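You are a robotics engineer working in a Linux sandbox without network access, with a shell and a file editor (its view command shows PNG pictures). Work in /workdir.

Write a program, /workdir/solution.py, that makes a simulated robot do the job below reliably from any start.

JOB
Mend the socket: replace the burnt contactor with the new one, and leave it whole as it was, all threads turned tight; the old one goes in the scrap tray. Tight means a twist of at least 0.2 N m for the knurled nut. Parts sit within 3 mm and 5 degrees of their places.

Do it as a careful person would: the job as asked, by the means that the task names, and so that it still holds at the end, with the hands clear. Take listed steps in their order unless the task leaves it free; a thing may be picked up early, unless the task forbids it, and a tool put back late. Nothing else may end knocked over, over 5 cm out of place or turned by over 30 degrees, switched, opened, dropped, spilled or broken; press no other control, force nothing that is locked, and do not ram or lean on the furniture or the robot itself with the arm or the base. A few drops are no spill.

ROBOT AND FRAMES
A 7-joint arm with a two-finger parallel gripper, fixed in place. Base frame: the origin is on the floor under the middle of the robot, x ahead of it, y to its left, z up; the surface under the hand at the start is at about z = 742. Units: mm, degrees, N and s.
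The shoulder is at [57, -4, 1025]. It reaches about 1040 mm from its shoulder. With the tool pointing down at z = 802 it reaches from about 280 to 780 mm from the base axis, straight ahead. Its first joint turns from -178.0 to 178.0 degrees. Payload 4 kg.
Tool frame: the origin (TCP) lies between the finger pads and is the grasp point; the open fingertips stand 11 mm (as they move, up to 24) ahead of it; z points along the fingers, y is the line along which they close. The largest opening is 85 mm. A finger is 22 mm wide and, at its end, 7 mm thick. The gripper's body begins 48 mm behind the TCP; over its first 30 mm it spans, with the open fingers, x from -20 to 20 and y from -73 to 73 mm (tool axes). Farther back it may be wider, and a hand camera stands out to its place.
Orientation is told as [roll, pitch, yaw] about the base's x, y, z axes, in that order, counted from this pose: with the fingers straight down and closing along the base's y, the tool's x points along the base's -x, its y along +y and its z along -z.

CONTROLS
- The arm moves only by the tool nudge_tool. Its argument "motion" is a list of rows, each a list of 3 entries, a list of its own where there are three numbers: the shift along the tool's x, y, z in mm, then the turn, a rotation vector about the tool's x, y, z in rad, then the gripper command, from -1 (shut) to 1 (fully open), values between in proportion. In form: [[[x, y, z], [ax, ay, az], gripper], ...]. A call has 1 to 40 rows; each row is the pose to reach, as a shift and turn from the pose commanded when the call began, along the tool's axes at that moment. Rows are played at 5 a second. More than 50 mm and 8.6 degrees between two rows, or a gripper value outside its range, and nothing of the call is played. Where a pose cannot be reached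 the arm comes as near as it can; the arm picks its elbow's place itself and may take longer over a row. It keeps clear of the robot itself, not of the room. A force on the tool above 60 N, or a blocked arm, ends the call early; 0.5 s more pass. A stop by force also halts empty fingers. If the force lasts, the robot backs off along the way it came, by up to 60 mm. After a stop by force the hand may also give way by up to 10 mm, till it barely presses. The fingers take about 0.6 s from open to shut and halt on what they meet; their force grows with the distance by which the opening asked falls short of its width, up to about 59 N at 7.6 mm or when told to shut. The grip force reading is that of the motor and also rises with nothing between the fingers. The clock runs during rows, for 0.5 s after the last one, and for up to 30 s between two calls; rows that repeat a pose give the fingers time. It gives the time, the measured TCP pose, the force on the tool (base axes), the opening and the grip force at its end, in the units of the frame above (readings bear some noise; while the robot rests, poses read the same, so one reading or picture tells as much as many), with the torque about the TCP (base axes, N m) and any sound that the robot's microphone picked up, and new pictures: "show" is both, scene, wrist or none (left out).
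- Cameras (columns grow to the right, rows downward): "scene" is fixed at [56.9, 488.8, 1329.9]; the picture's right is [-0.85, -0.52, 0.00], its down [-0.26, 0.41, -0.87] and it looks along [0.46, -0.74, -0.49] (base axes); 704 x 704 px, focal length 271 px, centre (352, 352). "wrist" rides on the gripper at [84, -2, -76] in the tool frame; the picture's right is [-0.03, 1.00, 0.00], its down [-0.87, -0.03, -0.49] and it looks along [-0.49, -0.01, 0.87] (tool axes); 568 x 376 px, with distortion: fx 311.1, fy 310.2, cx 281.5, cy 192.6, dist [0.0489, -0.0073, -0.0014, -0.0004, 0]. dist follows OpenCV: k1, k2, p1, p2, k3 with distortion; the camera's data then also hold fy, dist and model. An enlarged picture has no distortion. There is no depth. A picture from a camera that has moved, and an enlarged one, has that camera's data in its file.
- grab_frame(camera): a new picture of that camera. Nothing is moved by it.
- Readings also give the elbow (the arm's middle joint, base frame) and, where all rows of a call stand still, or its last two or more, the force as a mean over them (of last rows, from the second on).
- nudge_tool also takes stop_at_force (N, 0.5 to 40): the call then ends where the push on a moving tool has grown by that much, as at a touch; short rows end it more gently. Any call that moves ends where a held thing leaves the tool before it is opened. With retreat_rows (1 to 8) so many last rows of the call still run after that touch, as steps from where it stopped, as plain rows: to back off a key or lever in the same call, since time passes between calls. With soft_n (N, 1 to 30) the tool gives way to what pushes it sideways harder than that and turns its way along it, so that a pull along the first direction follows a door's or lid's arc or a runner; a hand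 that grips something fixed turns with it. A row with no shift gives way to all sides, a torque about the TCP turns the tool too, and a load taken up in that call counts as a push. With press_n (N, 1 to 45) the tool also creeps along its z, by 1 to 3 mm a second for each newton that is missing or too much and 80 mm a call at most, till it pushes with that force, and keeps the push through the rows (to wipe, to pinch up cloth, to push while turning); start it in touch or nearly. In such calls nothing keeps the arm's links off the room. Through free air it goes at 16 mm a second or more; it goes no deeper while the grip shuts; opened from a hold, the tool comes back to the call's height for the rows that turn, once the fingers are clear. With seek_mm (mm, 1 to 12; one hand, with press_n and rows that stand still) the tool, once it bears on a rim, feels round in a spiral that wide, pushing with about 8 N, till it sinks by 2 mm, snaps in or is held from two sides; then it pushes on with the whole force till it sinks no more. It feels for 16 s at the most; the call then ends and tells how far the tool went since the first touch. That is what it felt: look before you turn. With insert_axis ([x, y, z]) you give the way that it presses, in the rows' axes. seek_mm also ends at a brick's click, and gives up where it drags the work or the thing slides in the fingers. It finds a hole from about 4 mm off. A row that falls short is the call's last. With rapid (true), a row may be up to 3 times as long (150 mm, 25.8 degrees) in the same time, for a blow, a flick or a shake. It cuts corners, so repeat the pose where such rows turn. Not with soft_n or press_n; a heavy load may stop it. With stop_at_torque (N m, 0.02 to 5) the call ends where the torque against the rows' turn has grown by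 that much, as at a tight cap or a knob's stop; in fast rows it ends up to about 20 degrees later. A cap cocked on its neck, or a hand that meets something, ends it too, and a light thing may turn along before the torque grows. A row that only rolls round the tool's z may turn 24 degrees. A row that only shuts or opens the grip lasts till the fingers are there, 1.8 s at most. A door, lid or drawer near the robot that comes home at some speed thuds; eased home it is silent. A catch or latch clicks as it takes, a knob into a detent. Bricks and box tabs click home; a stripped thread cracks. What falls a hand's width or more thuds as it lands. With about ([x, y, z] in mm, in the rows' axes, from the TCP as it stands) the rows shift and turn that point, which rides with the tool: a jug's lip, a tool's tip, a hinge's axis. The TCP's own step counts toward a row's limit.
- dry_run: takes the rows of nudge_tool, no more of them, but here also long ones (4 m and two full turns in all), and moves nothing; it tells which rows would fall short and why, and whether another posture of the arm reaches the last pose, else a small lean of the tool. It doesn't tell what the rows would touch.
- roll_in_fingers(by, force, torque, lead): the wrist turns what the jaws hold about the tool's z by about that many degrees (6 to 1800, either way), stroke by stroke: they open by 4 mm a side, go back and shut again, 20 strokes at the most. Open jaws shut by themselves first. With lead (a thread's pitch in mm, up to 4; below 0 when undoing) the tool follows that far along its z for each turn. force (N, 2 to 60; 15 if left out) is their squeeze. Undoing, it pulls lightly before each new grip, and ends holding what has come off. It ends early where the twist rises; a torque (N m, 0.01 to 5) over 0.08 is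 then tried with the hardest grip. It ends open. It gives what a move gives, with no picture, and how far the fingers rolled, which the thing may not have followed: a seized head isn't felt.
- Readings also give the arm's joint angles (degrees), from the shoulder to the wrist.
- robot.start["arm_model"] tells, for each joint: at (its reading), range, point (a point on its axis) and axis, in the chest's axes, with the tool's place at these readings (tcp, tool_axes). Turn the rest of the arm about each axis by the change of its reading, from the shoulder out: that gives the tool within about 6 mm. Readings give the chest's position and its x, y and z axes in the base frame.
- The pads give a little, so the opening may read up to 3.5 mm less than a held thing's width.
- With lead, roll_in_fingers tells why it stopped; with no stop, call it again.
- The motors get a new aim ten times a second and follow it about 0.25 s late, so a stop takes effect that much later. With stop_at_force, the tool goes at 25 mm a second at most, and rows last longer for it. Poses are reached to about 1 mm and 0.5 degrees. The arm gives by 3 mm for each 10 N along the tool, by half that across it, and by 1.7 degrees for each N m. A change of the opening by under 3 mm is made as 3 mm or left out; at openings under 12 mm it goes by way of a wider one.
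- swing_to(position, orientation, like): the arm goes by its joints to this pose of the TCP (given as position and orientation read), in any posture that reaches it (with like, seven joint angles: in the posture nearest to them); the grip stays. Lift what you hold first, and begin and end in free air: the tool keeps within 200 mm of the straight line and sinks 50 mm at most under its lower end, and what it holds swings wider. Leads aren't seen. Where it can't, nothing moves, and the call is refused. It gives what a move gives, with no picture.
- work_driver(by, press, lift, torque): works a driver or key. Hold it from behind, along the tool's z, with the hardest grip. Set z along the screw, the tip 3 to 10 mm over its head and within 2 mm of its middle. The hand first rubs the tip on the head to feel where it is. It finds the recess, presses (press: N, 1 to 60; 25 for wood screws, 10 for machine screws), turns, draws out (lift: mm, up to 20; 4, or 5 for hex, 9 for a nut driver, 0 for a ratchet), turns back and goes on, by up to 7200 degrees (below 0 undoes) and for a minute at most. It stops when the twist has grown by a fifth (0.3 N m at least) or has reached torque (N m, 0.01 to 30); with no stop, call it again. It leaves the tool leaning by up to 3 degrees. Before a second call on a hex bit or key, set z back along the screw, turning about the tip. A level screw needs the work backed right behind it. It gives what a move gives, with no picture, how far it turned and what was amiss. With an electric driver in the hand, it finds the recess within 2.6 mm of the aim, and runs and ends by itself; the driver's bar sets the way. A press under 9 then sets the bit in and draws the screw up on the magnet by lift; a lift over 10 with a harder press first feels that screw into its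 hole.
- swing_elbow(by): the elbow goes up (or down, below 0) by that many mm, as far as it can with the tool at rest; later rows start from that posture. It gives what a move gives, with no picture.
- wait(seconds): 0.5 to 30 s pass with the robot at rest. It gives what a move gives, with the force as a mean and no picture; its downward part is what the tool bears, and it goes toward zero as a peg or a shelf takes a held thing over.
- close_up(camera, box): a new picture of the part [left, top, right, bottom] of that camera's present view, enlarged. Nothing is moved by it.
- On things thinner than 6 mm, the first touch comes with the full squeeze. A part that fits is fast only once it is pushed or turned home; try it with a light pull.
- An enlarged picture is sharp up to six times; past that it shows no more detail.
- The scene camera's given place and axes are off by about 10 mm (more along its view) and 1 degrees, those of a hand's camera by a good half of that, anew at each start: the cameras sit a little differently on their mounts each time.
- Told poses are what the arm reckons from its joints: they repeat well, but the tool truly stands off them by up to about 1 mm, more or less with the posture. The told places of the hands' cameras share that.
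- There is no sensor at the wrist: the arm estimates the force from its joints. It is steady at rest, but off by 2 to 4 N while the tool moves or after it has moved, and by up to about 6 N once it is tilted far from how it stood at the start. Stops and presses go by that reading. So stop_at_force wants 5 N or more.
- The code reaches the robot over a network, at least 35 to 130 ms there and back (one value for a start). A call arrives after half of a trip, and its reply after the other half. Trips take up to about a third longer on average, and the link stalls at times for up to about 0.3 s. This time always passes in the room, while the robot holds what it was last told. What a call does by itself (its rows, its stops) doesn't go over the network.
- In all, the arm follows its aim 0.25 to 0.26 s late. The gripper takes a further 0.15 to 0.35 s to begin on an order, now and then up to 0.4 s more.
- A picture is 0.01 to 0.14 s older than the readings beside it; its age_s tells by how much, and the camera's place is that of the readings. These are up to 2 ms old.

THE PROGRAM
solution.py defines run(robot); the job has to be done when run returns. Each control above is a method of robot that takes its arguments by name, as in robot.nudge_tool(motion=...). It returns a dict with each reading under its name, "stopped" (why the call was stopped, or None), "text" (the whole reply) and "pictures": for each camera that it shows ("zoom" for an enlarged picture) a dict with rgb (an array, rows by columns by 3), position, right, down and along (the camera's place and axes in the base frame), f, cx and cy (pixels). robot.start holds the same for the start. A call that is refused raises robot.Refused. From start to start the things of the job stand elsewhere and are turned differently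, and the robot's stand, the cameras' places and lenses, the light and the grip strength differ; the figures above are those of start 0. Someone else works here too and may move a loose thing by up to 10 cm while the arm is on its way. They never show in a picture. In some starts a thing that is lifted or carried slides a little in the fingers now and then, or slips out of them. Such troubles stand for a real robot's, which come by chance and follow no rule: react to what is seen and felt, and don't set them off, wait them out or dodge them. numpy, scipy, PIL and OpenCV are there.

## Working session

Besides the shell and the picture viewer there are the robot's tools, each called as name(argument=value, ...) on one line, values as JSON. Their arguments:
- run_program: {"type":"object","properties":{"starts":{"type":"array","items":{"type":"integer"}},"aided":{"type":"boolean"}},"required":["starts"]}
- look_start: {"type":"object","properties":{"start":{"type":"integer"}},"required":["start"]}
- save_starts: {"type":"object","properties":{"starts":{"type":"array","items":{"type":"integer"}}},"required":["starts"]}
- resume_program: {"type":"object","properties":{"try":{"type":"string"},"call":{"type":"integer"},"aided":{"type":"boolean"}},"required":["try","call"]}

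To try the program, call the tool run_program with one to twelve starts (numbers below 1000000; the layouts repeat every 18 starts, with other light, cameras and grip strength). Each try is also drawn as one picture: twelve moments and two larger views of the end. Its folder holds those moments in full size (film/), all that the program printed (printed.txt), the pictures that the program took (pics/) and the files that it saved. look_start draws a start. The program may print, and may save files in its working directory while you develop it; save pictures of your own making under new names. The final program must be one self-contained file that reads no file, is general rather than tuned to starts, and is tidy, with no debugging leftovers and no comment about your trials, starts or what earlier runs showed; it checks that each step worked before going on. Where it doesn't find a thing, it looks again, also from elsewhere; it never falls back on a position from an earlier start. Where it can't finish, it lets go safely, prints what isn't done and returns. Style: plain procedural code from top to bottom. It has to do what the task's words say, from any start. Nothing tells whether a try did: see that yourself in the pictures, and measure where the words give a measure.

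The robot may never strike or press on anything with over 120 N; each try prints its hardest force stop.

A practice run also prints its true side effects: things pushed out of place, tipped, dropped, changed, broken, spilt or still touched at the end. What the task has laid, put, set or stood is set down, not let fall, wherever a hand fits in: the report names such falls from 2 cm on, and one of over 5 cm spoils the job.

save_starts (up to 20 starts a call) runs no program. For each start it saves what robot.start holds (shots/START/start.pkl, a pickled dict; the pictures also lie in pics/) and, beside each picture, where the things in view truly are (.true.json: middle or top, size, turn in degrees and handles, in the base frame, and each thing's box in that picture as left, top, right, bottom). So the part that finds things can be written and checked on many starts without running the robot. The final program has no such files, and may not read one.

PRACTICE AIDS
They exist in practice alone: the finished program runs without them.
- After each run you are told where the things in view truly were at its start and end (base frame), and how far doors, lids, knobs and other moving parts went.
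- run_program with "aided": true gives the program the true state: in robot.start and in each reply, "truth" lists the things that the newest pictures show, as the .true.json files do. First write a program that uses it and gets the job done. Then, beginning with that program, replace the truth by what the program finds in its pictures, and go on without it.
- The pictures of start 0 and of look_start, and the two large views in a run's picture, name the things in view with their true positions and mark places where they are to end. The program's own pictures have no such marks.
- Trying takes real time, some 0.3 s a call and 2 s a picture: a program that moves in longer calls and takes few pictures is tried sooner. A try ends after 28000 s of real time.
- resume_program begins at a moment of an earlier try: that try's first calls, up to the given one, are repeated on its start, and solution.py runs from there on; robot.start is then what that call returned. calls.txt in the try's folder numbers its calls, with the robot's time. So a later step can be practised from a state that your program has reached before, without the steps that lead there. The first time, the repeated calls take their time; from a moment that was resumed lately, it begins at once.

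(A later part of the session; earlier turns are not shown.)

```bash
cd /workdir && sed -n 520,1010p solution.py
```

```text
    agree = real & (np.abs(misses(change)) < max(0.9, 0.35 * zoom))
    in_full = sum(len(visible_edges(view, shape, pose_at(change))) for view in views)
    return pose_at(change), float(agree.sum() / max(len(agree), 0.4 * in_full))


def best_pose(view, part, points, rotations, spacing, slack):
    """The part's pose near one of these places and turns, and its quality from 0 to 1."""
    best = None, 0.0
    for guess in guess_poses([view], part, [(points, rotation) for rotation in rotations], spacing, 3):
        pose, quality = fit_pose([view], part["shape"], guess, slack)
        if quality > best[1] + 0.02 and colour_fits(view, part, pose[0][None], pose[1])[0]:
            best = pose, quality
    return best


# ---------------------------------------------------------------- moving the hand

def upright(yaw):
    return turn("z", yaw) @ TOOL_DOWN


def bearing(point):
    return heading(point - SHOULDER)


def polar(way, radius, height):
    return at_height(SHOULDER + turn("z", way) @ [radius, 0, 0], height)


def wrist_angle(pose):
    return (heading(pose[1][:, 1]) - 90 - bearing(pose[0])) % 360


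def wrist_of(pose):
    """The way from the shoulder to the wrist."""
    return pose[0] - HAND_LENGTH * pose[1][:, 2] - SHOULDER


def headroom(pose):
    """How far the hand can rise from a pose before the arm is stretched."""
    wrist = wrist_of(pose)
    spare = ARM_LENGTH ** 2 - wrist[0] ** 2 - wrist[1] ** 2
    return np.sign(spare) * np.sqrt(abs(spare)) - wrist[2]


def drawn_in(pose):
    """A pose brought toward the robot, if need be, till the arm is long enough for it."""
    wrist = wrist_of(pose)
    excess = np.hypot(*wrist[:2]) - np.sqrt(ARM_LENGTH ** 2 - wrist[2] ** 2)
    return pose[0] - turn("z", heading(wrist)) @ [max(excess, 0), 0, 0], pose[1]


def in_reach(pose):
    """Can the arm take this pose with its elbow up and its wrist away from its limits?"""
    wrist = wrist_of(pose)
    span = np.linalg.norm(wrist)
    if not 270 < span < ARM_LENGTH:
        return False
    sag = np.arccos((span ** 2 + FOREARM ** 2 - UPPER_ARM ** 2) / (2 * span * FOREARM)) - np.arcsin(wrist[2] / span)
    hand = turn("yz", [90 + np.degrees(sag), heading(wrist)]).T @ pose[1]
    roll = heading(-hand[2]) % 360
    return (lean(hand) < 110 and abs(heading(hand[:, 2])) < 85
            and WRIST_RANGE[0] < roll < WRIST_RANGE[1] and abs(roll - wrist_angle(pose)) < 120
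            and WRIST_RANGE[0] < wrist_angle(pose) < WRIST_RANGE[1])


def over(pose, by):
    return raised(pose, max(0.0, min(by, headroom(pose))))


def hand_pose():
    return read_pose(arm["reply"])


def holding():
    return arm["reply"]["opening"] > arm["opening"] + 2.5


def play(robot, poses, **options):
    """Send the tool through these poses. False if it was stopped on the way or fell short."""
    start, rows, last = arm["aim"], [], np.zeros(3)
    for pose in poses:
        shift, rotation = chain(inverse(start), pose)
        vector = Rotation.from_matrix(rotation).as_rotvec()
        if vector @ last < -1:
            vector *= 1 - 2 * np.pi / np.linalg.norm(vector)
        rows.append([shift.tolist(), vector.tolist(), arm["opening"] / 42.5 - 1])
        last = vector
    arm["reply"] = robot.nudge_tool(motion=rows, **options)
    arm["aim"] = poses[-1]
    if not arm["reply"]["stopped"] and "out of reach" not in arm["reply"]["text"]:
        return True
    arm["aim"], arm["aim exact"] = hand_pose(), False
    if "row's line" in arm["reply"]["text"]:
        way = poses[-1][0] - start[0]
        arm["aim"] = start[0] + way * ((hand_pose()[0] - start[0]) @ way) / (way @ way + 1e-9), start[1]
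    return False


def straight(start, goal, step, swivel=8.0):
    """Poses on the straight way to a goal, turning the way round that the wrist allows."""
    way = goal[0] - start[0]
    yaw = wrist_angle(goal) - wrist_angle(start) + wrap(bearing(goal[0]) - bearing(start[0]))
    tilt = Rotation.from_matrix((turn("z", yaw) @ start[1]).T @ goal[1]).as_rotvec(degrees=True)
    if np.linalg.norm(tilt) + np.linalg.norm(way[:2]) + np.linalg.norm(start[1][:2, 2]) > 1e-4:
        swivel = min(swivel, 8.5)
    count = int(max(1, np.ceil((abs(yaw) + np.linalg.norm(tilt)) / swivel), np.ceil(np.linalg.norm(way) / step)))
    return [(start[0] + share * way, turn("z", share * yaw) @ start[1] @ turn_by(share * tilt))
            for share in np.arange(1, count + 1) / count]


def follow(robot, poses, **options):
    return all(play(robot, poses[first:first + 40], **options) for first in range(0, len(poses), 40))


def move(robot, goal, step=30.0, swivel=8.0, **options):
    return follow(robot, straight(arm["aim"], goal, step, swivel), **options)


def ease(robot):
    """Stop pushing or pulling: aim at the height that the hand has."""
    move(robot, raised(arm["aim"], hand_pose()[0][2] - arm["aim"][0][2]))


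def grip(robot, opening):
    opening = float(np.clip(opening, 0, 85))
    if abs(opening - arm["opening"]) > 0.5:
        arm["opening"] = opening
        play(robot, [arm["aim"]])


def swing(robot, pose, like):
    """Go to a pose by the joints. This also makes the commanded pose known again after a stop."""
    orientation = Rotation.from_matrix(pose[1] @ TOOL_DOWN).as_euler("xyz", degrees=True)
    try:
        arm["reply"] = robot.swing_to(position=pose[0].tolist(), orientation=orientation.tolist(), like=list(like))
    except robot.Refused:
        return
    arm["aim exact"] = not arm["reply"]["stopped"]
    arm["aim"] = pose if arm["aim exact"] else hand_pose()


def upright_box(points):
    """The upright box round some points: its middle, axes and half sizes in plan, and its top."""
    middle, size, yaw = cv2.minAreaRect(points[:, :2].astype(np.float32))
    return np.array(middle), turn("z", yaw)[:2, :2], np.array(size) / 2, points[:, 2].max()


def obstacles(apart_from=None):
    """A box round each thing that is known to stand on the bench."""
    things = [placed(world["board"], lattice(xs, ys, [top])) for xs, ys, top in BOARD_BLOCKS]
    things += [placed(part["pose"], solid) for part in world["parts"] for solid in SOLIDS[part["shape"]]
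               if part["pose"] and part is not apart_from]
    if "tray" in world:
        (middle, rotation), (x, y) = world["tray"], world["tray half size"]
        walls = [lattice([side * x, side * (x - TRAY_WALL)], [-y, y], [TRAY_HEIGHT]) for side in (-1, 1)]
        walls += [lattice([-x, x], [side * y, side * (y - TRAY_WALL)], [TRAY_HEIGHT]) for side in (-1, 1)]
        things += [middle + points @ rotation.T for points in walls + [block(x, y, TRAY_FLOOR)]]
    return [upright_box(points) for points in things]


def ground(boxes, points, margin):
    """The height of the highest thing under each point or within a margin of it."""
    heights = np.full(points.shape[:-1], world["bench"])
    for middle, axes, half, top in boxes:
        inside = (np.abs((points[..., :2] - middle) @ axes) < half + margin).all(-1)
        heights = np.where(inside, np.maximum(heights, top), heights)
    return heights


def gap_under(boxes, pose, tool_points, margin, floor=0.0):
    """How far points that ride with the tool stay over the ground, taken as a floor high at least."""
    points = pose[0] + tool_points @ pose[1].T
    return (points[:, 2] - np.maximum(ground(boxes, points, margin), world["bench"] + floor)).min()


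def passing_heights(poses):
    """For each pose, the height at which the hand and its load pass over everything."""
    load = [filled(placed(part["hold"], solid), 7) for part in world["parts"] if part["hold"]
            for solid in SOLIDS[part["shape"]]]
    boxes, points = obstacles(), np.vstack([hand_points(arm["reply"]["opening"])] + load)
    return np.array([pose[0][2] + 8 - gap_under(boxes, pose, points, 9, TRAY_HEIGHT) for pose in poses])


def righted(pose):
    """A hand that leans far, stood upright and within easy reach."""
    if pose[1][2, 2] < -0.86:
        return pose
    way = bearing(pose[0])
    return polar(way, min(flat_distance(pose[0], SHOULDER), 660), pose[0][2]), upright(way + wrist_angle(pose))


def route(start, goal, step):
    """Poses that lead over whatever is in the way to above a goal. A load is kept low."""
    stops = [start, righted(start), righted(goal), goal]
    poses = [start] + [drawn_in(pose) for first, second in zip(stops, stops[1:]) if first is not second
                       for pose in straight(first, second, step)]
    heights = np.array([pose[0][2] for pose in poses])
    if holding():
        heights[1:-1] = world["bench"]
    if "board" in world:
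        heights = np.maximum(heights, passing_heights(poses))
    apart = np.abs(np.subtract.outer(np.arange(len(poses)), np.arange(len(poses))))
    heights = (heights - step * np.maximum(apart - 1, 0)).max(1)
    poses = [raised(pose, min(height - pose[0][2], max(headroom(pose), 0))) for pose, height in zip(poses, heights)]
    return [pose for first, second in zip([start] + poses, poses) for pose in straight(first, second, 1.5 * step, 8.5)]


def travel(robot, goal):
    """Go to a pose in free air, if need be by way of a fresh posture. False if that fails or a load is lost."""
    loaded = holding()
    step = 14 if loaded else 30
    for _ in range(2):
        start, went = arm["aim"], True
        if flat_distance(start[0], goal[0]) > 12 or np.abs(goal[1] - start[1]).max() > 0.2:
            went = follow(robot, route(start, goal, step))
            if went and not arm["aim exact"]:
                swing(robot, arm["aim"], arm["reply"]["joint angles"])
        if went and move(robot, goal, step):
            return True
        if holding() != loaded:
            return False
        move(robot, over(arm["aim"], 100), step)
        move(robot, survey_pose(goal[0]), step)
        raise_elbow(robot, goal[0])
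    return False


def shoot(robot, points, margin):
    """A picture from the hand's camera, enlarged to these points and a margin round them."""
    lens = dict(arm["lens"], camera=corrected(chain(hand_pose(), arm["mount"]), arm["camera error"]))
    pixels, size = project(lens, points), lens["size"]
    pad = margin * pixels_per_mm(lens, points.mean(0))
    low, high = np.clip(pixels.min(0) - pad, 0, size), np.clip(pixels.max(0) + pad, 0, size)
    half = size / 2 * np.clip(((high - low) / size).max(), 0.2, 1)
    middle = np.clip((low + high) / 2, half, size - half)
    box = np.concatenate([middle - half, middle + half]).round().astype(int).tolist()
    return make_view(robot.close_up(camera="wrist", box=box)["pictures"]["zoom"], arm["reply"])


def survey_pose(point):
    """The hand high up, its camera looking past the fingers at a point, the elbow ahead of the shoulder."""
    way, distance = bearing(point), flat_distance(point, SHOULDER)
    radius, tilt = np.interp(distance, [350, 635, 770], [415, 545, 680]), np.interp(distance, [350, 635], [5, 30])
    return polar(way, radius, BENCH_ABOUT + 350), turn("xyz", [0, tilt, way + 180]) @ TOOL_DOWN


def raise_elbow(robot, point):
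    """Take the posture with the elbow up and the wrist midway in its range, high over a point."""
    swing(robot, survey_pose(point), [bearing(point), 45, 0, 75, 0, 60, 0])


def survey(robot, point, span):
    """A picture of a point and its surroundings from high up."""
    travel(robot, survey_pose(point))
    if abs(arm["reply"]["joint angles"][2]) > 90 or arm["reply"]["joint angles"][1] < 0:
        raise_elbow(robot, point)
    grip(robot, 85)
    return shoot(robot, point[None], span)


def wake(robot):
    """Take over the state of the arm and of its camera."""
    picture, tool = robot.start["pictures"]["wrist"], read_pose(robot.start)
    arm.update({"reply": robot.start, "aim": tool, "aim exact": False, "opening": 85.0,
                "camera error": np.zeros(6), "mount": chain(inverse(tool), told_camera(picture)),
                "lens": dict(f=picture["f"], centre=np.array([picture["cx"], picture["cy"]]),
                             size=np.array(picture["rgb"].shape[1::-1], float))})
    world.clear()
    world.update(scale=1.0, parts=[])


# ---------------------------------------------------------------- finding the socket

def nut_pair(view):
    """Two bright discs with a hole each, the blue bridge between them and green board beside."""
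    discs = find_discs(view, at_height(view["camera"][0], BENCH_ABOUT + 95), 400, 12.5, 1, likeness=0.5)
    holes = [hole for disc in discs for hole in find_discs(view, disc, 5, 3, -1, likeness=0.7)[:1]]
    for left, right in combinations(holes, 2):
        if not 70 < np.linalg.norm(right - left) < 104:
            continue
        if wrap(bearing(left) - bearing(right)) < 0:
            left, right = right, left
        pose = (left + right) / 2 - NUT_TOP * UP, turn("z", heading(right - left))
        bridge, board = (np.median(sample(view["image"], project(view, placed(pose, spots))), axis=0) for spots in
                         (lattice(steps(12, 2), [0], [FIN_TOP]), lattice(steps(70, 14), [-45, 45], [0])))
        if bridge[2] > 1.3 * bridge[0] and board.argmax() == 1:
            return left, right
    return None


def green_patch(view):
    """The middle of a patch as green as the load board, if one shows within the arm's reach."""
    red, green, blue = np.moveaxis(view["image"], 2, 0)
    pixels = largest_patch((green > 1.4 * red) & (green > 1.3 * blue), 15)
    if len(pixels) < 1000:
        return None
    middle = on_level(view, pixels.mean(0), BENCH_ABOUT + BOARD_HEIGHT)[0]
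    return middle if 350 < flat_distance(middle, SHOULDER) < 850 else None


def spot_socket(robot):
    """Look over the bench, and closer at whatever is green, till the tops of the two nuts show."""
    ahead = bearing(hand_pose()[0])
    raise_elbow(robot, polar(ahead, 620, 0))
    for radius, side in product((620, 740, 490), (0, -30, 30, 60, -60, -90, 90)):
        place = polar(np.clip(ahead + side, -160, 160), radius, BENCH_ABOUT)
        for span in (600, 200, 150):
            view = survey(robot, place, span)
            tops, place = nut_pair(view), green_patch(view)
            if tops:
                return tops
            if place is None:
                break
    raise GiveUp("the socket is nowhere in sight")


def socket_marks(fit):
    """The holes in the nuts' tops, then the gold pads.

    fit holds the camera's error (6), the board's place (3) and yaw, the scale, and how far each
    nut stands over its seat.
    """
    nut_tops = [[-STUD_X, 0, NUT_TOP + fit[11]], [STUD_X, 0, NUT_TOP + fit[12]]]
    return fit[6:9] + fit[10] * np.vstack([nut_tops, GOLD_PADS]) @ turn("z", fit[9]).T


def fit_socket(views, guess, fin_top=None):
    """Fit the socket and the camera's error to several views. Gives the fit and how many marks agree.

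    Pictures cannot tell the socket's height from the camera's; the felt top of the fins does.
    """
    def misses(fit):
        marks = socket_marks(fit)
        seen = [(project(dict(view, camera=corrected(view["told"], fit)), marks[which]) - pixels).ravel() / 0.3
                for view, which, pixels in sightings]
        height = arm["mount"][1][2] @ fit[:3] if fin_top is None else fit[8] + FIN_TOP * fit[10] - fin_top
        return np.concatenate(seen + [fit[:6] / [6, 6, 8, 0.7, 0.7, 0.7],
                                      (fit - guess)[6:] / [20, 20, 20, 5, 0.1, 3, 3], [height / 0.1]])

    fit = guess
    for span, count in ((22, 2), (5, 2), (2.5, None), (1.5, None)):
        sightings = []
        for view in views:
            view["camera"] = corrected(view["told"], fit)
            found = [find_discs(view, mark, span, *((3.0 * fit[10], -1) if index < 2 else (1.1 * fit[10], 1)))
                     for index, mark in enumerate(socket_marks(fit)[:count])]
            which = [index for index, discs in enumerate(found) if discs]
            if which:
                sightings.append((view, which, project(view, np.array([found[index][0] for index in which]))))
        fit = least_squares(misses, fit, loss="soft_l1", f_scale=2, x_scale="jac").x
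    return fit, int((np.abs(misses(fit)[:-14]).reshape(-1, 2).max(1) < 3).sum())


def adopt(fit):
    arm["camera error"] = fit[:6]
    world.update(board=(fit[6:9], turn("z", fit[9])), scale=fit[10], bench=fit[8] - BOARD_HEIGHT * fit[10])


def find_socket(robot):
    """Find the socket, measure it and the camera from all round, and feel its height."""
    tops = spot_socket(robot)
    middle, across = np.mean(tops, axis=0), tops[1] - tops[0]
    fit = np.concatenate([np.zeros(6), middle - NUT_TOP * UP, [heading(across), np.linalg.norm(across) / 86, 0, 0]])
    way, radius = bearing(middle), min(flat_distance(middle, SHOULDER), 660)
    views = []
    for angles, enough in (((60, 150, 240, 330), 55), ((285, 195, 105), 40)):
        for nearer, height, angle in [(70, 265, 180)] + [(0, 200, angle) for angle in angles]:
            travel(robot, (polar(way, radius - nearer, BENCH_ABOUT + height), upright(way + angle)))
            views.append(shoot(robot, socket_marks(fit), 22))
        fit, agreeing = fit_socket(views, fit)
        if agreeing >= enough:
            break
    else:
        raise GiveUp("the views of the socket do not agree")
    adopt(fit)

    on_fins = placed(world["board"], [0, 0, FIN_TOP]) + tip_reach(0) * UP, upright(fit[9])
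    move(robot, over(on_fins, 40))
    views.append(shoot(robot, socket_marks(fit), 12))
    grip(robot, 0)
    move(robot, raised(on_fins, -37), step=2.5, stop_at_force=6)
    move(robot, raised(arm["aim"], 3))
    if move(robot, raised(on_fins, -40), step=1, stop_at_force=6):
        raise GiveUp("the fingers did not meet the bridge")
    fit, _ = fit_socket(views, fit, hand_pose()[0][2] - tip_reach(0))
    adopt(fit)
    move(robot, over(on_fins, 40))


def home(part):
    """A part's pose in the socket."""
    return placed(world["board"], [part["x"], 0, SHAPES[part["shape"]]["seat"]]), world["board"][1]


# ---------------------------------------------------------------- finding the tray and free room

def bench_places(first):
    """Places from which to look over the whole bench, the nearest to a point first."""
    places = placed(world["board"], lattice(steps(400, 200), [-260, -100, 60], [-BOARD_HEIGHT]))
    return [at_height(first, world["bench"])] + sorted(places, key=lambda place: flat_distance(place, first))


def tray_cells(view, around):
    """A grid on the bench; which cells are red from foot to rim height; which are in plain view."""
    red, green, blue = np.moveaxis(view["image"], 2, 0)
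    pixels = largest_patch((red > 2.1 * green) & (red > 1.8 * blue) & (red > 25), 9).astype(np.int32)
    mask = np.zeros_like(view["clear"])
    if len(pixels):
        cv2.fillConvexPoly(mask, cv2.convexHull(pixels), 1.0)
    foot = at_height(around, world["bench"]) + patch(240, 1).reshape(481, 481, 3)
    low, high = project(view, foot), project(view, foot + TRAY_HEIGHT * UP)
    return [foot] + [sample(image, low) * sample(image, high) > 0.5 for image in (mask, view["clear"])]


def see_tray(view, around):
    """Note the red tray's place if its whole outline shows near a point."""
    foot, red, _ = tray_cells(view, around)
    cells = largest_patch(red, 7)
    if len(cells) < 4000:
        return False
    middle, (length, width), yaw = cv2.minAreaRect(cells.astype(np.float32))
    if length < width:
        length, width, yaw = width, length, yaw + 90
    if not (100 < length < 150 and 1.15 < length / width < 1.5 and len(cells) > 0.88 * length * width):
        return False
    world.update({"tray": (foot[0, 0] + [*middle, 0], turn("z", yaw)), "tray half size": np.array([length, width]) / 2})
    return True


def inside_tray(points):
    """How far points lie within the tray's outline."""
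    return (world["tray half size"] - np.abs((points - world["tray"][0]) @ world["tray"][1])[..., :2]).min(-1)


def tray_in_place(robot, part):
    """Looking past a held part: does the tray still stand where it was seen?"""
    view = shoot(robot, world["tray"][0][None], 600)
    view["clear"][silhouette(view, placed(held_pose(part), corners(part["shape"])))] = 0
    foot, red, seen = tray_cells(view, world["tray"][0])
    expected = inside_tray(foot) > 0
    return (seen & expected & red).sum() > 0.7 * (seen & (expected | red)).sum()


def find_tray(robot):
    first = world["tray"][0] if "tray" in world else placed(world["board"], [200, 0, 0])
    for place in bench_places(first):
        if see_tray(survey(robot, place, 200), place):
            return
    raise GiveUp("the scrap tray is nowhere in sight")


def look_over_mat(robot):
    """Note which cells of the mat before and beside the board are bare."""
    view = survey(robot, placed(world["board"], [0, -170, -BOARD_HEIGHT]), 600)
    xs, ys = steps(360, 3), np.arange(-400, 0, 3)
    points = placed(world["board"], lattice(xs, ys, [-BOARD_HEIGHT])).reshape(len(ys), len(xs), 3)
    pixels = project(view, points)
    colour, bare = np.log(sample(view["image"], pixels) + 20), sample(view["clear"], pixels) > 0.5
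    tint = colour - colour.mean(2, keepdims=True)
    mat_tint = np.median(tint[bare & (flat_distance(points, view["camera"][0]) < 160)], axis=0)
    bare &= np.linalg.norm(tint - mat_tint, axis=2) < 0.17
    bare &= cv2.morphologyEx(colour.mean(2), cv2.MORPH_GRADIENT, np.ones((3, 3), np.uint8)) < 0.2
    world["mat"] = points, bare


def free_spots(part):
    """A few points on the bare mat, near the socket and with room all round; the best first."""
    points, bare = world["mat"]
    bare = bare & (ground(obstacles(part), points, 3) == world["bench"])
    room = cv2.distanceTransform(np.pad(bare, 1).astype(np.uint8), cv2.DIST_L2, 5)[1:-1, 1:-1] * 3
    merit = np.minimum(room, 90) - 0.1 * flat_distance(points, home(part)[0])
    usable = room > max(SHAPES[part["shape"]]["size"][0] / 2 + 10, 42)
    usable &= np.abs(flat_distance(points, SHOULDER) - 500) < 160
    spots = []
    while usable.any() and len(spots) < 8:
        spots.append(points[usable][merit[usable].argmax()])
        usable &= flat_distance(points, spots[-1]) > 60
    return spots


# ---------------------------------------------------------------- finding a part

def see_part(robot, part, guess):
    """From where the hand is, look for a part lying flat near a pose. Notes its pose if it is there."""
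    shape, level, yaw = part["shape"], guess[0][2], heading(guess[1][:, 0])
    view = shoot(robot, placed(guess, corners(shape)), 22)
    for reach, spacing, turning in ((5, 1, 4), (24, 2, 40)):
        rotations = [turn("z", yaw + angle) for angle in steps(turning * (shape != "nut"), 2 * spacing)]
        pose, quality = best_pose(view, part, guess[0] + patch(reach, spacing), rotations, spacing, FREE)
        if quality > 0.6 and lean(pose[1]) < 4 and abs(pose[0][2] - level) < 3:
```

```bash
cd /workdir && sed -n 1010,1380p solution.py
```

```text
        if quality > 0.6 and lean(pose[1]) < 4 and abs(pose[0][2] - level) < 3:
            flat = on_level(view, project(view, pose[0]), level)[0], turn("z", heading(pose[1][:, 0]))
            flat, flat_quality = fit_pose([view], shape, flat, RESTING)
            part["pose"] = flat if flat_quality > quality - 0.1 else pose
            return True
    return False


def look_at(robot, part):
    """Bring the open hand over a part that was left lying flat, and see that it is still there."""
    grasp = plan_grasp(part)
    if not (grasp and travel(robot, backed(grasp["pose"], 55))):
        return False
    grip(robot, 85)
    return see_part(robot, part, part["pose"])


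def lying_trials(part, points, spacing, slants=(0,)):
    """The part with its middle over each point, on each of its faces and turned every way."""
    shape, size = part["shape"], SHAPES[part["shape"]]["size"]
    points = np.column_stack([points[:, :2], ground(obstacles(part), points, -4.5)])
    lies = [(roll, 0, slant) for roll in ((0,) if shape == "frame" else (0, 180)) for slant in slants]
    lies += [(90, 0, 0)] + {"contactor": [(0, 90, 0)], "nut": [(67, 0, 0)]}.get(shape, [])
    trials = []
    for roll, pitch, slant in lies:
        period = 360 if roll % 180 or pitch else SHAPES[shape]["repeat"]
        for yaw, way in product(np.arange(0, period, 150 * spacing / size[0]), range(0, 360, 60 if slant else 360)):
            rotation = turn_by(turn("z", way) @ [slant, 0, 0]) @ turn("xyz", [roll, pitch, yaw])
            trials.append(stood_on(shape, points, rotation))
    return trials


def gap_to_rest(part, pose):
    """How far a part in this pose would hover over everything, or (below 0) sink into the bench."""
    points = np.vstack([filled(placed(pose, solid), 5) for solid in SOLIDS[part["shape"]]])
    return min(np.abs(points[:, 2] - ground(obstacles(part), points, 2)).min(), points[:, 2].min() - world["bench"])


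def rate_pose(views, part, pose):
    """How well a pose suits three views, each of which may be a little off, and the ground."""
    agreement = np.sort([fit_pose([view], part["shape"], pose, NUDGED)[1] for view in views]) @ [0.2, 0.4, 0.4]
    fins_hidden = part["shape"] == "bridge" and lean(pose[1]) > 120      # the plate alone fits either way up
    return agreement - 0.1 * fins_hidden - 0.05 * max(abs(min(gap_to_rest(part, pose), 6.5)) - 2.5, 0)


def any_pose(views, part, point):
    """The pose near a point, however the part lies or leans, that suits these views best."""
    shape, chance = part["shape"], np.random.default_rng(0)
    coarse = 2.5 if shape == "nut" else 5
    guesses = guess_poses(views, part, lying_trials(part, point + patch(25, coarse), coarse, (0, 25)), coarse, 16)
    fits = [fit_pose(views, shape, guess, FREE) for guess in guesses[:6]]
    for spacing, spread, count in zip(np.linspace(coarse, 1.2, 5), (14, 10, 7, 4, 2), (14, 12, 10, 8, 6)):
        trials = []
        for guess in guesses:
            middles = middle_of(shape, guess) + spacing * lattice(steps(1, 1), steps(1, 1), steps(2, 1))
            for rotation in turn_by(np.vstack([np.zeros(3), chance.normal(0, spread, (16, 3))])) @ guess[1]:
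                trials.append((middles - middle_of(shape, (0, rotation)), rotation))
        guesses = guess_poses(views, part, trials, spacing, count) if trials else []
    fits = sorted(fits + [fit_pose(views, shape, guess, FREE) for guess in guesses], key=lambda fit: -fit[1])[:5]
    fits += [fit_pose(views, shape, turned_in_place(shape, pose, turn("xz", angles)), FREE)
             for pose, _ in fits[:1] for angles in ((180, 0), (0, 90), (180, 90))]
    poses = [fit_pose(views, shape, pose, FREE)[0] for pose, _ in fits]
    return max([(pose, rate_pose(views, part, pose)) for pose in poses], key=lambda fit: fit[1], default=(None, 0.0))


def views_round(robot, point, span):
    """Pictures of a point from three sides."""
    views = []
    for wrist in (180, 60, 300):
        rotation = upright(bearing(point) + wrist)
        camera, axes = chain((0, rotation), arm["mount"])
        spot = point - 260 * axes[:, 2] - camera
        spot = polar(bearing(spot), np.clip(flat_distance(spot, SHOULDER), 320, 670), spot[2])
        sight = point - spot - camera
        swivel = turn_onto(axes[:, 2], sight / np.linalg.norm(sight))
        travel(robot, (spot + camera - swivel @ camera, swivel @ rotation))
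        grip(robot, 85)
        views.append(shoot(robot, point[None], span))
    return views


def is_another(part, point):
    """Is a like part known to lie at this point?"""
    return any(other is not part and other["shape"] == part["shape"] and other["pose"]
               and flat_distance(point, middle_of(other["shape"], other["pose"])) < 12 for other in world["parts"])


def look_round(robot, part, point):
    """Look at a point from all round. Notes the part's pose if it lies there in any way."""
    shape = part["shape"]
    for _ in range(2):
        views = views_round(robot, point, SHAPES[shape]["size"][0] / 2 + 30)
        pose, quality = any_pose(views, part, point)
        aimed_at, point = point, middle_of(shape, pose) if quality > 0.5 else point
        if flat_distance(point, aimed_at) < 20 or is_another(part, point):
            break
    if part["pose"]:
        as_left, _ = fit_pose(views, shape, part["pose"], FREE)
        if rate_pose(views, part, as_left) > max(quality - 0.06, 0.6):
            pose, quality = as_left, 1.0
    if quality < 0.6 or is_another(part, middle_of(shape, pose)):
        return False
    if shape == "frame" and lean(pose[1]) > 90:      # its two faces are alike
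        pose = turned_in_place(shape, pose, turn("x", 180))
    part["pose"] = pose
    return True


def knots(view, part, place):
    """Points near a place where edges of all directions lie in a small knot, as on a far-off nut."""
    points = place + patch(150, 1).reshape(301, 301, 3)
    points[..., 2] = ground(obstacles(part), points, -4.5) + 13
    field = sample(edge_field(view, 1.2), project(view, points))
    near, wide = (cv2.GaussianBlur(np.linalg.norm(field, axis=2), (0, 0), sigma) for sigma in (9, 25))
    merit = near - wide - np.linalg.norm(cv2.GaussianBlur(field, (0, 0), 9), axis=2)
    peaks = (merit == cv2.dilate(merit, np.ones((41, 41), np.uint8))) & (merit > 0.24)
    return list(points[peaks][np.argsort(-merit[peaks])])


def sightings(view, part, place):
    """The few points near a place where a picture from above may show the part; the likeliest first."""
    shape, points = part["shape"], []
    guesses = guess_poses([view], part, lying_trials(part, place + patch(150, 3), 3), 3, 24)
    fits = sorted((fit_pose([view], shape, guess, [5, 5, 3, 3, 3, 5]) for guess in guesses), key=lambda fit: -fit[1])
    likely = knots(view, part, place) if shape == "nut" else []
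    for point in likely + [middle_of(shape, pose) for pose, quality in fits if quality > 0.4]:
        if not is_another(part, point) and all(flat_distance(point, other) > 25 for other in points):
            points.append(point)
    return points[:3]


def locate(robot, part):
    """Find a part: where it was last seen, or else anywhere on the bench."""
    if part["pose"]:
        part["last seen"] = middle_of(part["shape"], part["pose"])
        if (lean(part["pose"][1]) < 4 and look_at(robot, part)) or look_round(robot, part, part["last seen"]):
            return
    part["pose"] = None
    tried = []
    for place in bench_places(part["last seen"]):
        for point in sightings(survey(robot, place, 150), part, place):
            if sum(flat_distance(point, other) < 12 for other in tried) < 2:
                tried.append(point)
                if look_round(robot, part, point):
                    return
    raise GiveUp("the %s is nowhere in sight" % part["name"])


# ---------------------------------------------------------------- planning a grasp

def may_lean(down, slack=0.0):
    """Can the hand work at the bench with this direction of the tool's frame pointing down?"""
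    return abs(down[1]) < 0.77 and -61 - slack < heading(down[[2, 0]]) < 36 + slack


def grasp_options(part):
    """Every way to close the fingers on a part as it lies, with a cost that leaves out its neighbours."""
    shape, options = part["shape"], []
    slants = {slant: turn("y", slant) for slant in range(-180, 180, 5)}
    for angle, (rank, (axes, width, spots)) in product(range(0, 360, SHAPES[shape]["repeat"]), enumerate(GRIPS[shape])):
        pose = part["pose"][0], part["pose"][1] @ turn("z", angle)
        for slant in slants:
            tool, down = axes @ slants[slant], -pose[1][2]
            stands = [stand for stand in STANDS[shape] if may_lean(stand[1] @ tool)] if may_lean(down @ tool) else []
            if not stands:
                continue
            x, _, z = ((spots - SHAPES[shape]["size"][2] / 2 * UP) @ tool).T
            cover = ((np.abs(x[:, None] - x) < 11) & (np.abs(z[:, None] - z - 15) < 15.1)).sum(1)
            usable = cover >= 8
            for way in (down, stands[0][1]):
                usable &= spots @ way + np.abs(way @ tool) @ [11, width / 2 + 10, 0] < (corners(shape) @ way).max() - 1
            rotation = pose[1] @ tool
            costs = 1000 * stands[0][0] + 250 * (slant != 0) + 150 * (rank > 0) + 5 * np.abs(x) - 3 * cover
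            costs = costs + lean(rotation @ TOOL_DOWN) - 20 * rotation[:, 1] @ world["board"][1][:, 1]
            held = width * world["scale"]
            points = placed(pose, spots) - tip_reach(held) * rotation[:, 2]
            options += [dict(cost=cost + 15 * (12 - spare), pose=(point, rotation), width=held, opening=held + spare,
                             square=slant == 0 and rank == 0, turns=stands[0][0])
                        for cost, point in zip(costs[usable], points[usable]) for spare in (12, 6)]
    return sorted(options, key=lambda option: option["cost"])


def plan_grasp(part):
    """The best grasp that the arm reaches and that has room. A square one suits the socket."""
    boxes, hands, best, least = obstacles(part), {}, None, np.inf
    for option in grasp_options(part):
        if option["cost"] >= least:
            break
        pose, opening = option["pose"], option["opening"]
        if opening not in hands:
            hands[opening] = np.vstack([hand_points(opening), *finger_blocks(option["width"] + 2)])
        if in_reach(pose) and in_reach(backed(pose, 55)) and gap_under(boxes, pose, hands[opening], 0.7) > 0:
            cost = option["cost"] + 120 * (gap_under(boxes, pose, hands[opening], 3.5) < 0)
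            cost += sum(200 for point, rotation in part["failed grasps"]
                        if flat_distance(point, pose[0]) < 10 and abs(rotation[:, 1] @ pose[1][:, 1]) > 0.8)
            if cost < least:
                best, least = option, cost
    return best


# ---------------------------------------------------------------- handling a part

def held_pose(part):
    return chain(hand_pose(), part["hold"])


def hand_for(part, pose):
    """The hand's pose that gives the held part this pose."""
    return chain(pose, inverse(part["hold"]))


def height_over(part, pose):
    return held_pose(part)[0][2] - pose[0][2]


def note_hold(part, pose):
    """Note how a part sits in the fingers, counting its turn as near to theirs as its shape allows."""
    point, rotation = chain(inverse(hand_pose()), pose)
    angle = 90 - heading(rotation[1])
    spare = angle if part["shape"] == "nut" else angle - wrap(angle, SHAPES[part["shape"]]["repeat"])
    part.update(hold=(point, rotation @ turn("z", -spare)), pose=None)


def still_held(part):
    """Is the part in the fingers? If it has left them, note where."""
    if part["hold"] and not holding():
        part.update({"hold": None, "last seen": hand_pose()[0]})
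    return part["hold"] is not None


def see_hold(robot, part, resting=False):
    """See how a part sits in the fingers, where it may have slid. False if it does not show there."""
    guess = held_pose(part)
    view = shoot(robot, placed(guess, corners(part["shape"])), 12)
    fit = fit_pose([view], part["shape"], guess, RESTING)
    if resting:
        fit = max(fit, best_pose(view, part, guess[0] + patch(4, 1), [guess[1]], 1, RESTING), key=lambda fit: fit[1])
    if fit[1] < 0.65 or np.linalg.norm(fit[0][0] - guess[0]) > (4.5 if resting else 0.5):
        points = guess[0] + lattice(steps(12, 1), [0], np.arange(-4, 12.1, 2)) @ view["tool"][1].T
        rotations = [turn_by(angle * view["tool"][1][:, 1]) @ guess[1] for angle in steps(20, 4)]
        slid = best_pose(view, part, points, rotations, 1, FREE)
        fit = slid if slid[1] > max(fit[1] - 0.02, 0.6) else fit
    if fit[1] > 0.6:
        note_hold(part, fit[0])
    return fit[1] > 0.5


def lift_clear(robot):
    rise = passing_heights([arm["aim"]])[0] - arm["aim"][0][2]
    return move(robot, over(arm["aim"], rise), step=4) and holding()


def let_go(robot, part, pose):
    """Open the fingers a little and draw them clear of the part, which is left at this pose."""
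    part.update(pose=pose, hold=None)
    grip(robot, arm["reply"]["opening"] + 10)
    move(robot, backed(arm["aim"], min(55, headroom(arm["aim"]))), step=10)


def take(robot, part, grasp):
    """Close the fingers on a part as planned and lift it clear. False if that failed."""
    lying = part["pose"]
    part["failed grasps"].append(grasp["pose"])
    grip(robot, grasp["opening"])
    if not travel(robot, backed(grasp["pose"], 55)):
        return False
    if not move(robot, grasp["pose"], step=5, stop_at_force=9):
        move(robot, backed(arm["aim"], 2))
    if np.linalg.norm(hand_pose()[0] - grasp["pose"][0]) < 6:
        grip(robot, grasp["width"] - 10)
        if abs(arm["reply"]["opening"] - grasp["width"]) < 4:
            part["failed grasps"].pop()
            note_hold(part, lying)
            if (see_hold(robot, part, resting=True) or not grasp["square"]) and lift_clear(robot):
                return True
            if holding():
                move(robot, grasp["pose"], step=4, stop_at_force=9)
            part.update(hold=None, pose=lying)
        grip(robot, grasp["opening"])
    move(robot, backed(arm["aim"], min(55, headroom(arm["aim"]))), step=10)
    return False


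def drag_clear(robot, part):
    """Press the shut fingers on a part that has no room beside it and draw it toward the open."""
    boxes, middle = obstacles(part), middle_of(part["shape"], part["pose"])
    body = filled(placed(part["pose"], SOLIDS[part["shape"]][0]), 9)
    shift = min((turn("z", way) @ [35, 0, 0] for way in range(0, 360, 20)),
                key=lambda shift: sum(ground(boxes, body + share * shift, margin).sum()
                                      for share, margin in product((0.3, 0.6, 1), (0, 8, 20))))
    touch = max(((middle + (tip_reach(0) - 1) * UP, upright(bearing(middle) + wrist)) for wrist in range(90, 271, 15)),
                key=lambda pose: sum(gap_under(boxes, pose, hand_points(0), margin) for margin in (2, 10, 20)))
    grip(robot, 0)
    if not travel(robot, over(touch, body[:, 2].max() - middle[2] + 25)):
        return
    if not move(robot, touch, step=2.5, stop_at_force=8):
        move(robot, raised(arm["aim"], -2.5))
    move(robot, (arm["aim"][0] + shift, touch[1]), step=4, stop_at_force=20)
    move(robot, over(arm["aim"], 50), step=10)
    part["pose"] = part["pose"][0] + shift, part["pose"][1]


def try_pick(robot, part):
    """Take a part squarely if it lies well. If not, get it to lie better and give False."""
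    grasp = plan_grasp(part)
    if not grasp or len(part["failed grasps"]) > 3:
        part["failed grasps"].clear()
        drag_clear(robot, part)
    elif take(robot, part, grasp) and not grasp["square"]:
        put_aside(robot, part)
    return still_held(part)


def pick(robot, part):
    """Find a part and take it squarely."""
    for _ in range(12):
        locate(robot, part)
        if try_pick(robot, part):
            return
    raise GiveUp("the %s could not be taken" % part["name"])


def carry(robot, part, pose):
    """Bring the held part to a pose in free air. False if it did not get there or was lost on the way."""
    arrived = still_held(part) and travel(robot, hand_for(part, raised(pose, 8)))
    if arrived and still_held(part):
        see_hold(robot, part)
        move(robot, hand_for(part, pose), step=10)
    return still_held(part) and arrived


def set_down(robot, part, pose):
    """Lower the held part till it touches, and let go if that is at the expected height."""
    if move(robot, hand_for(part, raised(pose, 4)), step=5, stop_at_force=8):
        move(robot, hand_for(part, raised(pose, -6)), step=1.5, stop_at_force=6)
    if not still_held(part) or height_over(part, pose) > 4.5:
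        return False
    let_go(robot, part, pose)
    return True


def leads_on(part, pose, turns):
    """Left in this pose, does a part end upright, or can a new grasp bring it nearer to upright?"""
    if turns < 1:
        return True
    grasp = plan_grasp(dict(part, pose=pose))
    return grasp is not None and grasp["turns"] < turns


def parking_poses(part):
    """For each free spot the best pose for the held part, as near upright as the hold allows."""
    boxes, hand, poses = obstacles(), hand_points(arm["reply"]["opening"] + 10), []
    for rank, spot in enumerate(free_spots(part)):
        options = []
        for (turns, down), angle in product(STANDS[part["shape"]], steps(180, 30)):
            if may_lean(part["hold"][1] @ down, 16):
                rotation = world["board"][1] @ upright(angle) @ turn_onto(part["hold"][1] @ down, UP)
                pose = stood_on(part["shape"], spot, rotation @ part["hold"][1])
                tool = hand_for(part, pose)
                if in_reach(tool) and in_reach(raised(tool, 45)):
                    cost = 1000 * turns + 20 * rank + abs(angle) - 200 * min(gap_under(boxes, tool, hand, 5), 0)
                    options.append((cost, pose, turns))
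        for cost, pose, turns in sorted(options, key=lambda option: option[0]):
            if leads_on(part, pose, turns):
                poses.append((cost, pose))
                break
    return [pose for _, pose in sorted(poses, key=lambda option: option[0])]


def put_aside(robot, part):
    """Set the held part down on the first spot of the mat that proves free. False if it was lost."""
```

```bash
cd /workdir && sed -n 1380,1711p solution.py
```

```text
    """Set the held part down on the first spot of the mat that proves free. False if it was lost."""
    for pose in parking_poses(part):
        if carry(robot, part, raised(pose, 28)) and set_down(robot, part, pose):
            return True
        if not still_held(part):
            return False
    raise GiveUp("there is no free room on the mat for the " + part["name"])


def take_off(robot, part):
    """Take a part and lay it on the mat."""
    look_over_mat(robot)
    for _ in range(6):
        pick(robot, part)
        if put_aside(robot, part):
            return
    raise GiveUp("the %s kept slipping from the fingers" % part["name"])


def tray_pose(part):
    """The held part's pose on the tray's floor, with the fingers opening along the tray."""
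    middle, rotation = world["tray"]
    along = rotation @ upright(90) @ part["hold"][1]
    poses = [(middle + TRAY_FLOOR * UP, turn("z", heading(along[:, 0]) + angle)) for angle in (0, 180)]
    pose = max(poses, key=lambda pose: abs(wrist_angle(hand_for(part, pose)) - 180))
    wrist = wrist_angle(hand_for(part, pose))
    pose = pose[0], turn("z", np.clip(wrist, *WRIST_RANGE) - wrist) @ pose[1]
    while headroom(hand_for(part, pose)) < 70 and lean(pose[1]) < 25:
        pose = stood_on(part["shape"], middle + TRAY_FLOOR * UP, turn_by(turn("z", bearing(middle)) @ [0, -2, 0]) @ pose[1])
    return pose


def scrap(robot, part):
    """See that a part lies in the scrap tray; till it does, take it and set it down there."""
    for _ in range(16):
        find_tray(robot)
        locate(robot, part)
        if inside_tray(placed(part["pose"], corners(part["shape"]))).min() > 0:
            return
        if try_pick(robot, part):
            pose = tray_pose(part)
            if carry(robot, part, raised(pose, 36)) and tray_in_place(robot, part) and set_down(robot, part, pose):
                part["pose"] = world["tray"][0] + TRAY_FLOOR * UP, turn("z", heading(pose[1][:, 0]))
            elif still_held(part):
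                put_aside(robot, part)
    raise GiveUp("the %s could not be set into the tray" % part["name"])


def push_in(robot, part, seat, force):
    """Push the held part straight down toward its seat with a force."""
    if still_held(part):
        way = max(height_over(part, seat), 0) + 2 + 0.35 * force
        move(robot, raised(arm["aim"], -way), step=2.5, stop_at_force=force)


def feel_in(robot):
    """Press the held part lightly on the rim where it has caught, and feel round till it sinks."""
    play(robot, [arm["aim"]] * 2, press_n=10, seek_mm=3)
    arm["aim"], arm["aim exact"] = hand_pose(), False


def insert(robot, part, seat):
    """Feel the held part into its seat and push it home. The fingers stay shut."""
    def short_of_home(limit=np.inf):
        return still_held(part) and 1.5 < height_over(part, seat) < limit

    depth = SHAPES[part["shape"]]["depth"] * world["scale"]
    for offset in FEELING:
        pose = chain(seat, (np.array([*offset, 0.0]), np.eye(3)))
        if not carry(robot, part, raised(pose, depth + 4)):
            return False
        if move(robot, hand_for(part, raised(pose, depth - 6)), step=1, stop_at_force=6):
            push_in(robot, part, seat, 7)
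        for _ in range(2):
            if short_of_home():
                feel_in(robot)
                push_in(robot, part, seat, 7)
        for force in (20, 40):
            if short_of_home(depth - min(3.5, depth / 2)):
                push_in(robot, part, seat, force)
        if not still_held(part):
            return False
        if not short_of_home():
            ease(robot)
            return True
        move(robot, raised(arm["aim"], depth + 12 - height_over(part, seat)), step=4)
    return False


def sits_home(part):
    point, rotation = chain(inverse(home(part)), part["pose"])
    skew = wrap(heading(rotation[:, 0]), SHAPES[part["shape"]]["repeat"])
    return np.linalg.norm(point) < 2.8 and lean(rotation) < 3 and abs(skew) < 4


def refit(robot, part, guide=None):
    """Put a part into the socket and see that it sits there. It follows the part that guides it."""
    seat = home(part)
    if guide:
        seat = at_height(guide["pose"][0], seat[0][2]), seat[1]
    for _ in range(8):
        pick(robot, part)
        if insert(robot, part, seat):
            let_go(robot, part, seat)
            grip(robot, 85)
            if not see_part(robot, part, seat):
                locate(robot, part)
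            if sits_home(part):
                return
        elif still_held(part):
            put_aside(robot, part)
    raise GiveUp("the %s would not go into its seat" % part["name"])


# ---------------------------------------------------------------- the nuts

def nut_width():
    return SHAPES["nut"]["size"][1] * world["scale"]


def on_stud(nut, height):
    """Note that a nut is on its stud, this far over its seat."""
    nut.update(height=height, pose=raised(home(nut), height * world["scale"]), hold=None)


def round_nut(nut, wrist):
    """The hand's pose on the head of a nut that is on its stud."""
    point = nut["pose"][0] + (NUT_HEAD * world["scale"] + tip_reach(nut_width())) * UP
    return point, upright(bearing(point) + wrist)


def leave_nut(robot):
    grip(robot, nut_width() + 9)
    move(robot, over((arm["aim"][0], upright(bearing(arm["aim"][0]) + wrist_angle(arm["aim"]))), 25))


def gauge_nut(robot, nut):
    """See how high a nut stands on its stud, from the line of sight to the hole in its top."""
    for wrist in (250, 160, 70):
        travel(robot, over(round_nut(nut, wrist), 30))
        grip(robot, 60)
        top = placed(nut["pose"], [0, 0, SHAPES["nut"]["size"][2]])
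        view = shoot(robot, top[None], 25)
        for hole in find_discs(view, top, 8, 3 * world["scale"], -1):
            sight = hole - view["camera"][0]
            nearest = hole + sight * ((top - hole)[:2] @ sight[:2]) / (sight[:2] @ sight[:2])
            if flat_distance(nearest, top) < 1.5:
                on_stud(nut, nut["height"] + (nearest[2] - top[2]) / world["scale"])
                return
    raise GiveUp("the %s does not show upright on its stud" % nut["name"])


def turn_nut(robot, nut, first, last, pull=0.0, swivel=24.0, **options):
    """Grip a nut hard at one wrist angle and turn it to another. False if the twist stopped it."""
    grip(robot, nut_width() + 9)
    if np.linalg.norm(arm["aim"][0] - round_nut(nut, first)[0]) > 8:
        on_head = round_nut(nut, np.clip(wrist_angle(arm["aim"]), *STROKE))
        if not (travel(robot, over(on_head, 22)) and move(robot, on_head, step=5, stop_at_force=10)):
            raise GiveUp("the fingers did not get round the " + nut["name"])
    move(robot, round_nut(nut, first), swivel=24)
    grip(robot, 0)
    if not holding():
        raise GiveUp("the fingers did not meet the " + nut["name"])
    before = nut["height"]
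    on_stud(nut, min(before + PITCH * (last - first) / 360, THREAD_LENGTH))
    if move(robot, raised(round_nut(nut, last), pull), swivel=swivel, **options):
        return True
    on_stud(nut, min(before + PITCH * (wrist_angle(hand_pose()) - first) / 360, THREAD_LENGTH))
    return False


def comes_off(robot):
    """Pull lightly on the gripped nut: does the hand follow?"""
    start = at_height(arm["aim"][0], hand_pose()[0][2]), arm["aim"][1]
    move(robot, raised(start, 4), step=2)
    if hand_pose()[0][2] > start[0][2] + 2.4:
        return True
    move(robot, start)
    return False


def undo_nut(robot, nut):
    """Screw a nut off its stud and stand it on the mat."""
    look_over_mat(robot)
    for _ in range(3):
        gauge_nut(robot, nut)
        for _ in range(int((THREAD_LENGTH - nut["height"]) / PITCH * 360 / np.ptp(STROKE)) + 4):
            near_end = nut["height"] > THREAD_LENGTH - 2.2 * PITCH
            turn_nut(robot, nut, *STROKE, pull=2.0 * near_end)
            if near_end and hand_pose()[0][2] > arm["aim"][0][2] - 1.4 and comes_off(robot):
                note_hold(nut, raised(nut["pose"], hand_pose()[0][2] - round_nut(nut, 0)[0][2]))
                lift_clear(robot)
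                if not (still_held(nut) and put_aside(robot, nut)):
                    take_off(robot, nut)
                return
        leave_nut(robot)
    raise GiveUp("the %s would not come off" % nut["name"])


def start_nut(robot, nut):
    """Set a nut on its stud and turn it till the thread holds it."""
    for _ in range(8):
        pick(robot, nut)
        if insert(robot, nut, raised(home(nut), THREAD_LENGTH * world["scale"])):
            axis, start = home(nut)[0], arm["aim"]
            angles = np.arange(8, wrist_angle(start) - STROKE[0], 8)
            play(robot, [(axis + turn("z", -angle) @ (start[0] - axis) - (1.5 + PITCH * angle / 360) * UP,
                          turn("z", -angle) @ start[1]) for angle in angles])
            ease(robot)
            if still_held(nut) and not comes_off(robot):
                on_stud(nut, THREAD_LENGTH - PITCH * angles[-1] / 360)
                leave_nut(robot)
                gauge_nut(robot, nut)
                return
        if still_held(nut) and lift_clear(robot):
            put_aside(robot, nut)
        still_held(nut)
    raise GiveUp("the %s would not take the thread" % nut["name"])


def gauge_both(robot, nuts):
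    """See that the nuts, which have been turned alike, stand level. Gives their common height."""
    for nut in nuts:
        gauge_nut(robot, nut)
    heights = [nut["height"] for nut in nuts]
    if np.ptp(heights) > 2.5:
        raise GiveUp("the nuts stand %.1f and %.1f mm over their seats" % tuple(heights))
    for nut in nuts:
        on_stud(nut, np.mean(heights))
    return np.mean(heights)


def run_down(robot, nuts):
    """Screw the nuts down to near their seats; by turns, so that neither tips the bridge."""
    for _ in range(4):
        strokes = int((gauge_both(robot, nuts) - 1.0) / PITCH * 360 / np.ptp(STROKE))
        if strokes < 2:
            return
        for nut in nuts * strokes:
            turn_nut(robot, nut, STROKE[1], STROKE[0], stop_at_torque=FULL_TWIST)
            leave_nut(robot)
    raise GiveUp("the nuts stick %.1f mm over their seats" % nuts[0]["height"])


def twist_borne(robot, nut):
    """Turn a nut slowly for one stroke. Gives its twist, read as the change when the fingers open."""
    turned = turn_nut(robot, nut, 300, 180, swivel=6, stop_at_torque=FULL_TWIST)
    twist = arm["reply"]["moment"][2]
    grip(robot, nut_width() + 9)
    twist -= arm["reply"]["moment"][2]
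    leave_nut(robot)
    return twist if turned else FULL_TWIST


def tighten(robot, nuts):
    """Bring the nuts down evenly, till each has twice borne the twist that makes it tight."""
    for _ in range(40):
        nut = min(nuts, key=lambda nut: (nut["proofs"], -nut["height"]))
        if nut["proofs"] == 2:
            break
        twist = twist_borne(robot, nut)
        nut["proofs"] = 0 if twist < TIGHT / 3 else nut["proofs"] + (twist >= TIGHT)
    else:
        raise GiveUp("the %s was not felt to bear %.1f N m" % (nut["name"], TIGHT))
    if abs(gauge_both(robot, nuts)) > 2.5:
        raise GiveUp("the nuts are tight %.1f mm off their seats" % nuts[0]["height"])


# ---------------------------------------------------------------- the job

def new_part(name, shape, x=0.0, burnt=False):
    part = dict(name=name, shape=shape, x=x, burnt=burnt, pose=None, hold=None, height=0.0, proofs=0)
    part["failed grasps"] = []
    world["parts"].append(part)
    return part


def take_stock(robot, spare):
    """Note the socket's parts as in their seats, and find the spare beside the board."""
    for part in world["parts"]:
        if part is not spare:
            part["pose"] = home(part)
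    spare["last seen"] = placed(world["board"], [130, -140, 0])
    locate(robot, spare)


def withdraw(robot):
    """Set down whatever is still held, open the fingers and raise the hand clear."""
    if any(still_held(part) for part in world["parts"]):
        move(robot, raised(arm["aim"], world["bench"] - arm["aim"][0][2]), step=4, stop_at_force=8)
    if holding():
        grip(robot, arm["reply"]["opening"] + 10)
    move(robot, over(arm["aim"], BENCH_ABOUT + 230 - arm["aim"][0][2]))


def run(robot):
    wake(robot)
    left = new_part("left nut", "nut", x=-STUD_X)
    right = new_part("right nut", "nut", x=STUD_X)
    bridge = new_part("finned bridge", "bridge")
    pusher = new_part("pusher block", "pusher")
    frame = new_part("guide frame", "frame")
    burnt = new_part("burnt contactor", "contactor", burnt=True)
    spare = new_part("new contactor", "contactor")
    to_do = [
        ("find the socket", find_socket),
        ("find the new contactor", take_stock, spare),
        ("find the scrap tray", find_tray),
        ("undo the left nut", undo_nut, left),
        ("undo the right nut", undo_nut, right),
        ("take off the bridge", take_off, bridge),
        ("take off the pusher block", take_off, pusher),
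        ("take off the guide frame", take_off, frame),
        ("put the burnt contactor in the scrap tray", scrap, burnt),
        ("fit the new contactor", refit, spare),
        ("refit the guide frame", refit, frame),
        ("refit the pusher block", refit, pusher, frame),
        ("refit the bridge", refit, bridge),
        ("start the left nut", start_nut, left),
        ("start the right nut", start_nut, right),
        ("run the nuts down", run_down, [right, left]),
        ("tighten the nuts", tighten, [left, right]),
        ("see that the burnt contactor is still in the tray", scrap, burnt),
    ]
    try:
        while to_do:
            _, step, *things = to_do[0]
            step(robot, *things)
            to_do.pop(0)
    except (GiveUp, robot.Refused) as trouble:
        print("Stopped: %s. Not done: %s." % (trouble, "; ".join(entry[0] for entry in to_do)))
    withdraw(robot)
```

```bash
cd /workdir && python3 - <<'PY'
import ast, re
src = open('solution.py').read()
tree = ast.parse(src)
names = [n.id for n in ast.walk(tree) if isinstance(n, ast.Name) and isinstance(n.ctx, ast.Load)]
for node in tree.body:
    if isinstance(node, (ast.FunctionDef, ast.ClassDef)):
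        if node.name not in names: print("unused def", node.name)
        if isinstance(node, ast.FunctionDef):
            loads = {n.id for n in ast.walk(node) if isinstance(n, ast.Name) and isinstance(n.ctx, ast.Load)}
            stores = {n.id for n in ast.walk(node) if isinstance(n, ast.Name) and isinstance(n.ctx, ast.Store)}
            for s in stores - loads:
                if s != '_': print("unused local", node.name, s)
            for a in node.args.args:
                if a.arg not in loads: print("unused arg", node.name, a.arg)
    elif isinstance(node, ast.Assign):
        for t in node.targets:
            for n in ast.walk(t):
                if isinstance(n, ast.Name) and n.id not in names: print("unused const", n.id)
    elif isinstance(node, (ast.Import, ast.ImportFrom)):
        for a in node.names:
            if (a.asname or a.name) not in names: print("unused import", a.name)
import builtins
defined = set(dir(builtins))
for n in ast.walk(tree):
    if isinstance(n, (ast.FunctionDef, ast.ClassDef)): defined.add(n.name)
    if isinstance(n, ast.Name) and isinstance(n.ctx, ast.Store): defined.add(n.id)
    if isinstance(n, ast.arg): defined.add(n.arg)
    if isinstance(n, ast.alias): defined.add(n.asname or n.name)
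    if isinstance(n, ast.ExceptHandler) and n.name: defined.add(n.name)
print("undefined", set(names) - defined)
for i, l in enumerate(src.splitlines(), 1):
    if len(l) > 120: print("long", i, len(l), l)
for i, l in enumerate(src.splitlines(), 1):
    if re.search(r'print\(|open\(|truth|debug|trial\b|TODO|start \d|run \d', l): print(i, l)
PY
```

```text
unused def run
undefined set()
long 1408 124         pose = stood_on(part["shape"], middle + TRAY_FLOOR * UP, turn_by(turn("z", bearing(middle)) @ [0, -2, 0]) @ pose[1])
1710         print("Stopped: %s. Not done: %s." % (trouble, "; ".join(entry[0] for entry in to_do)))
```

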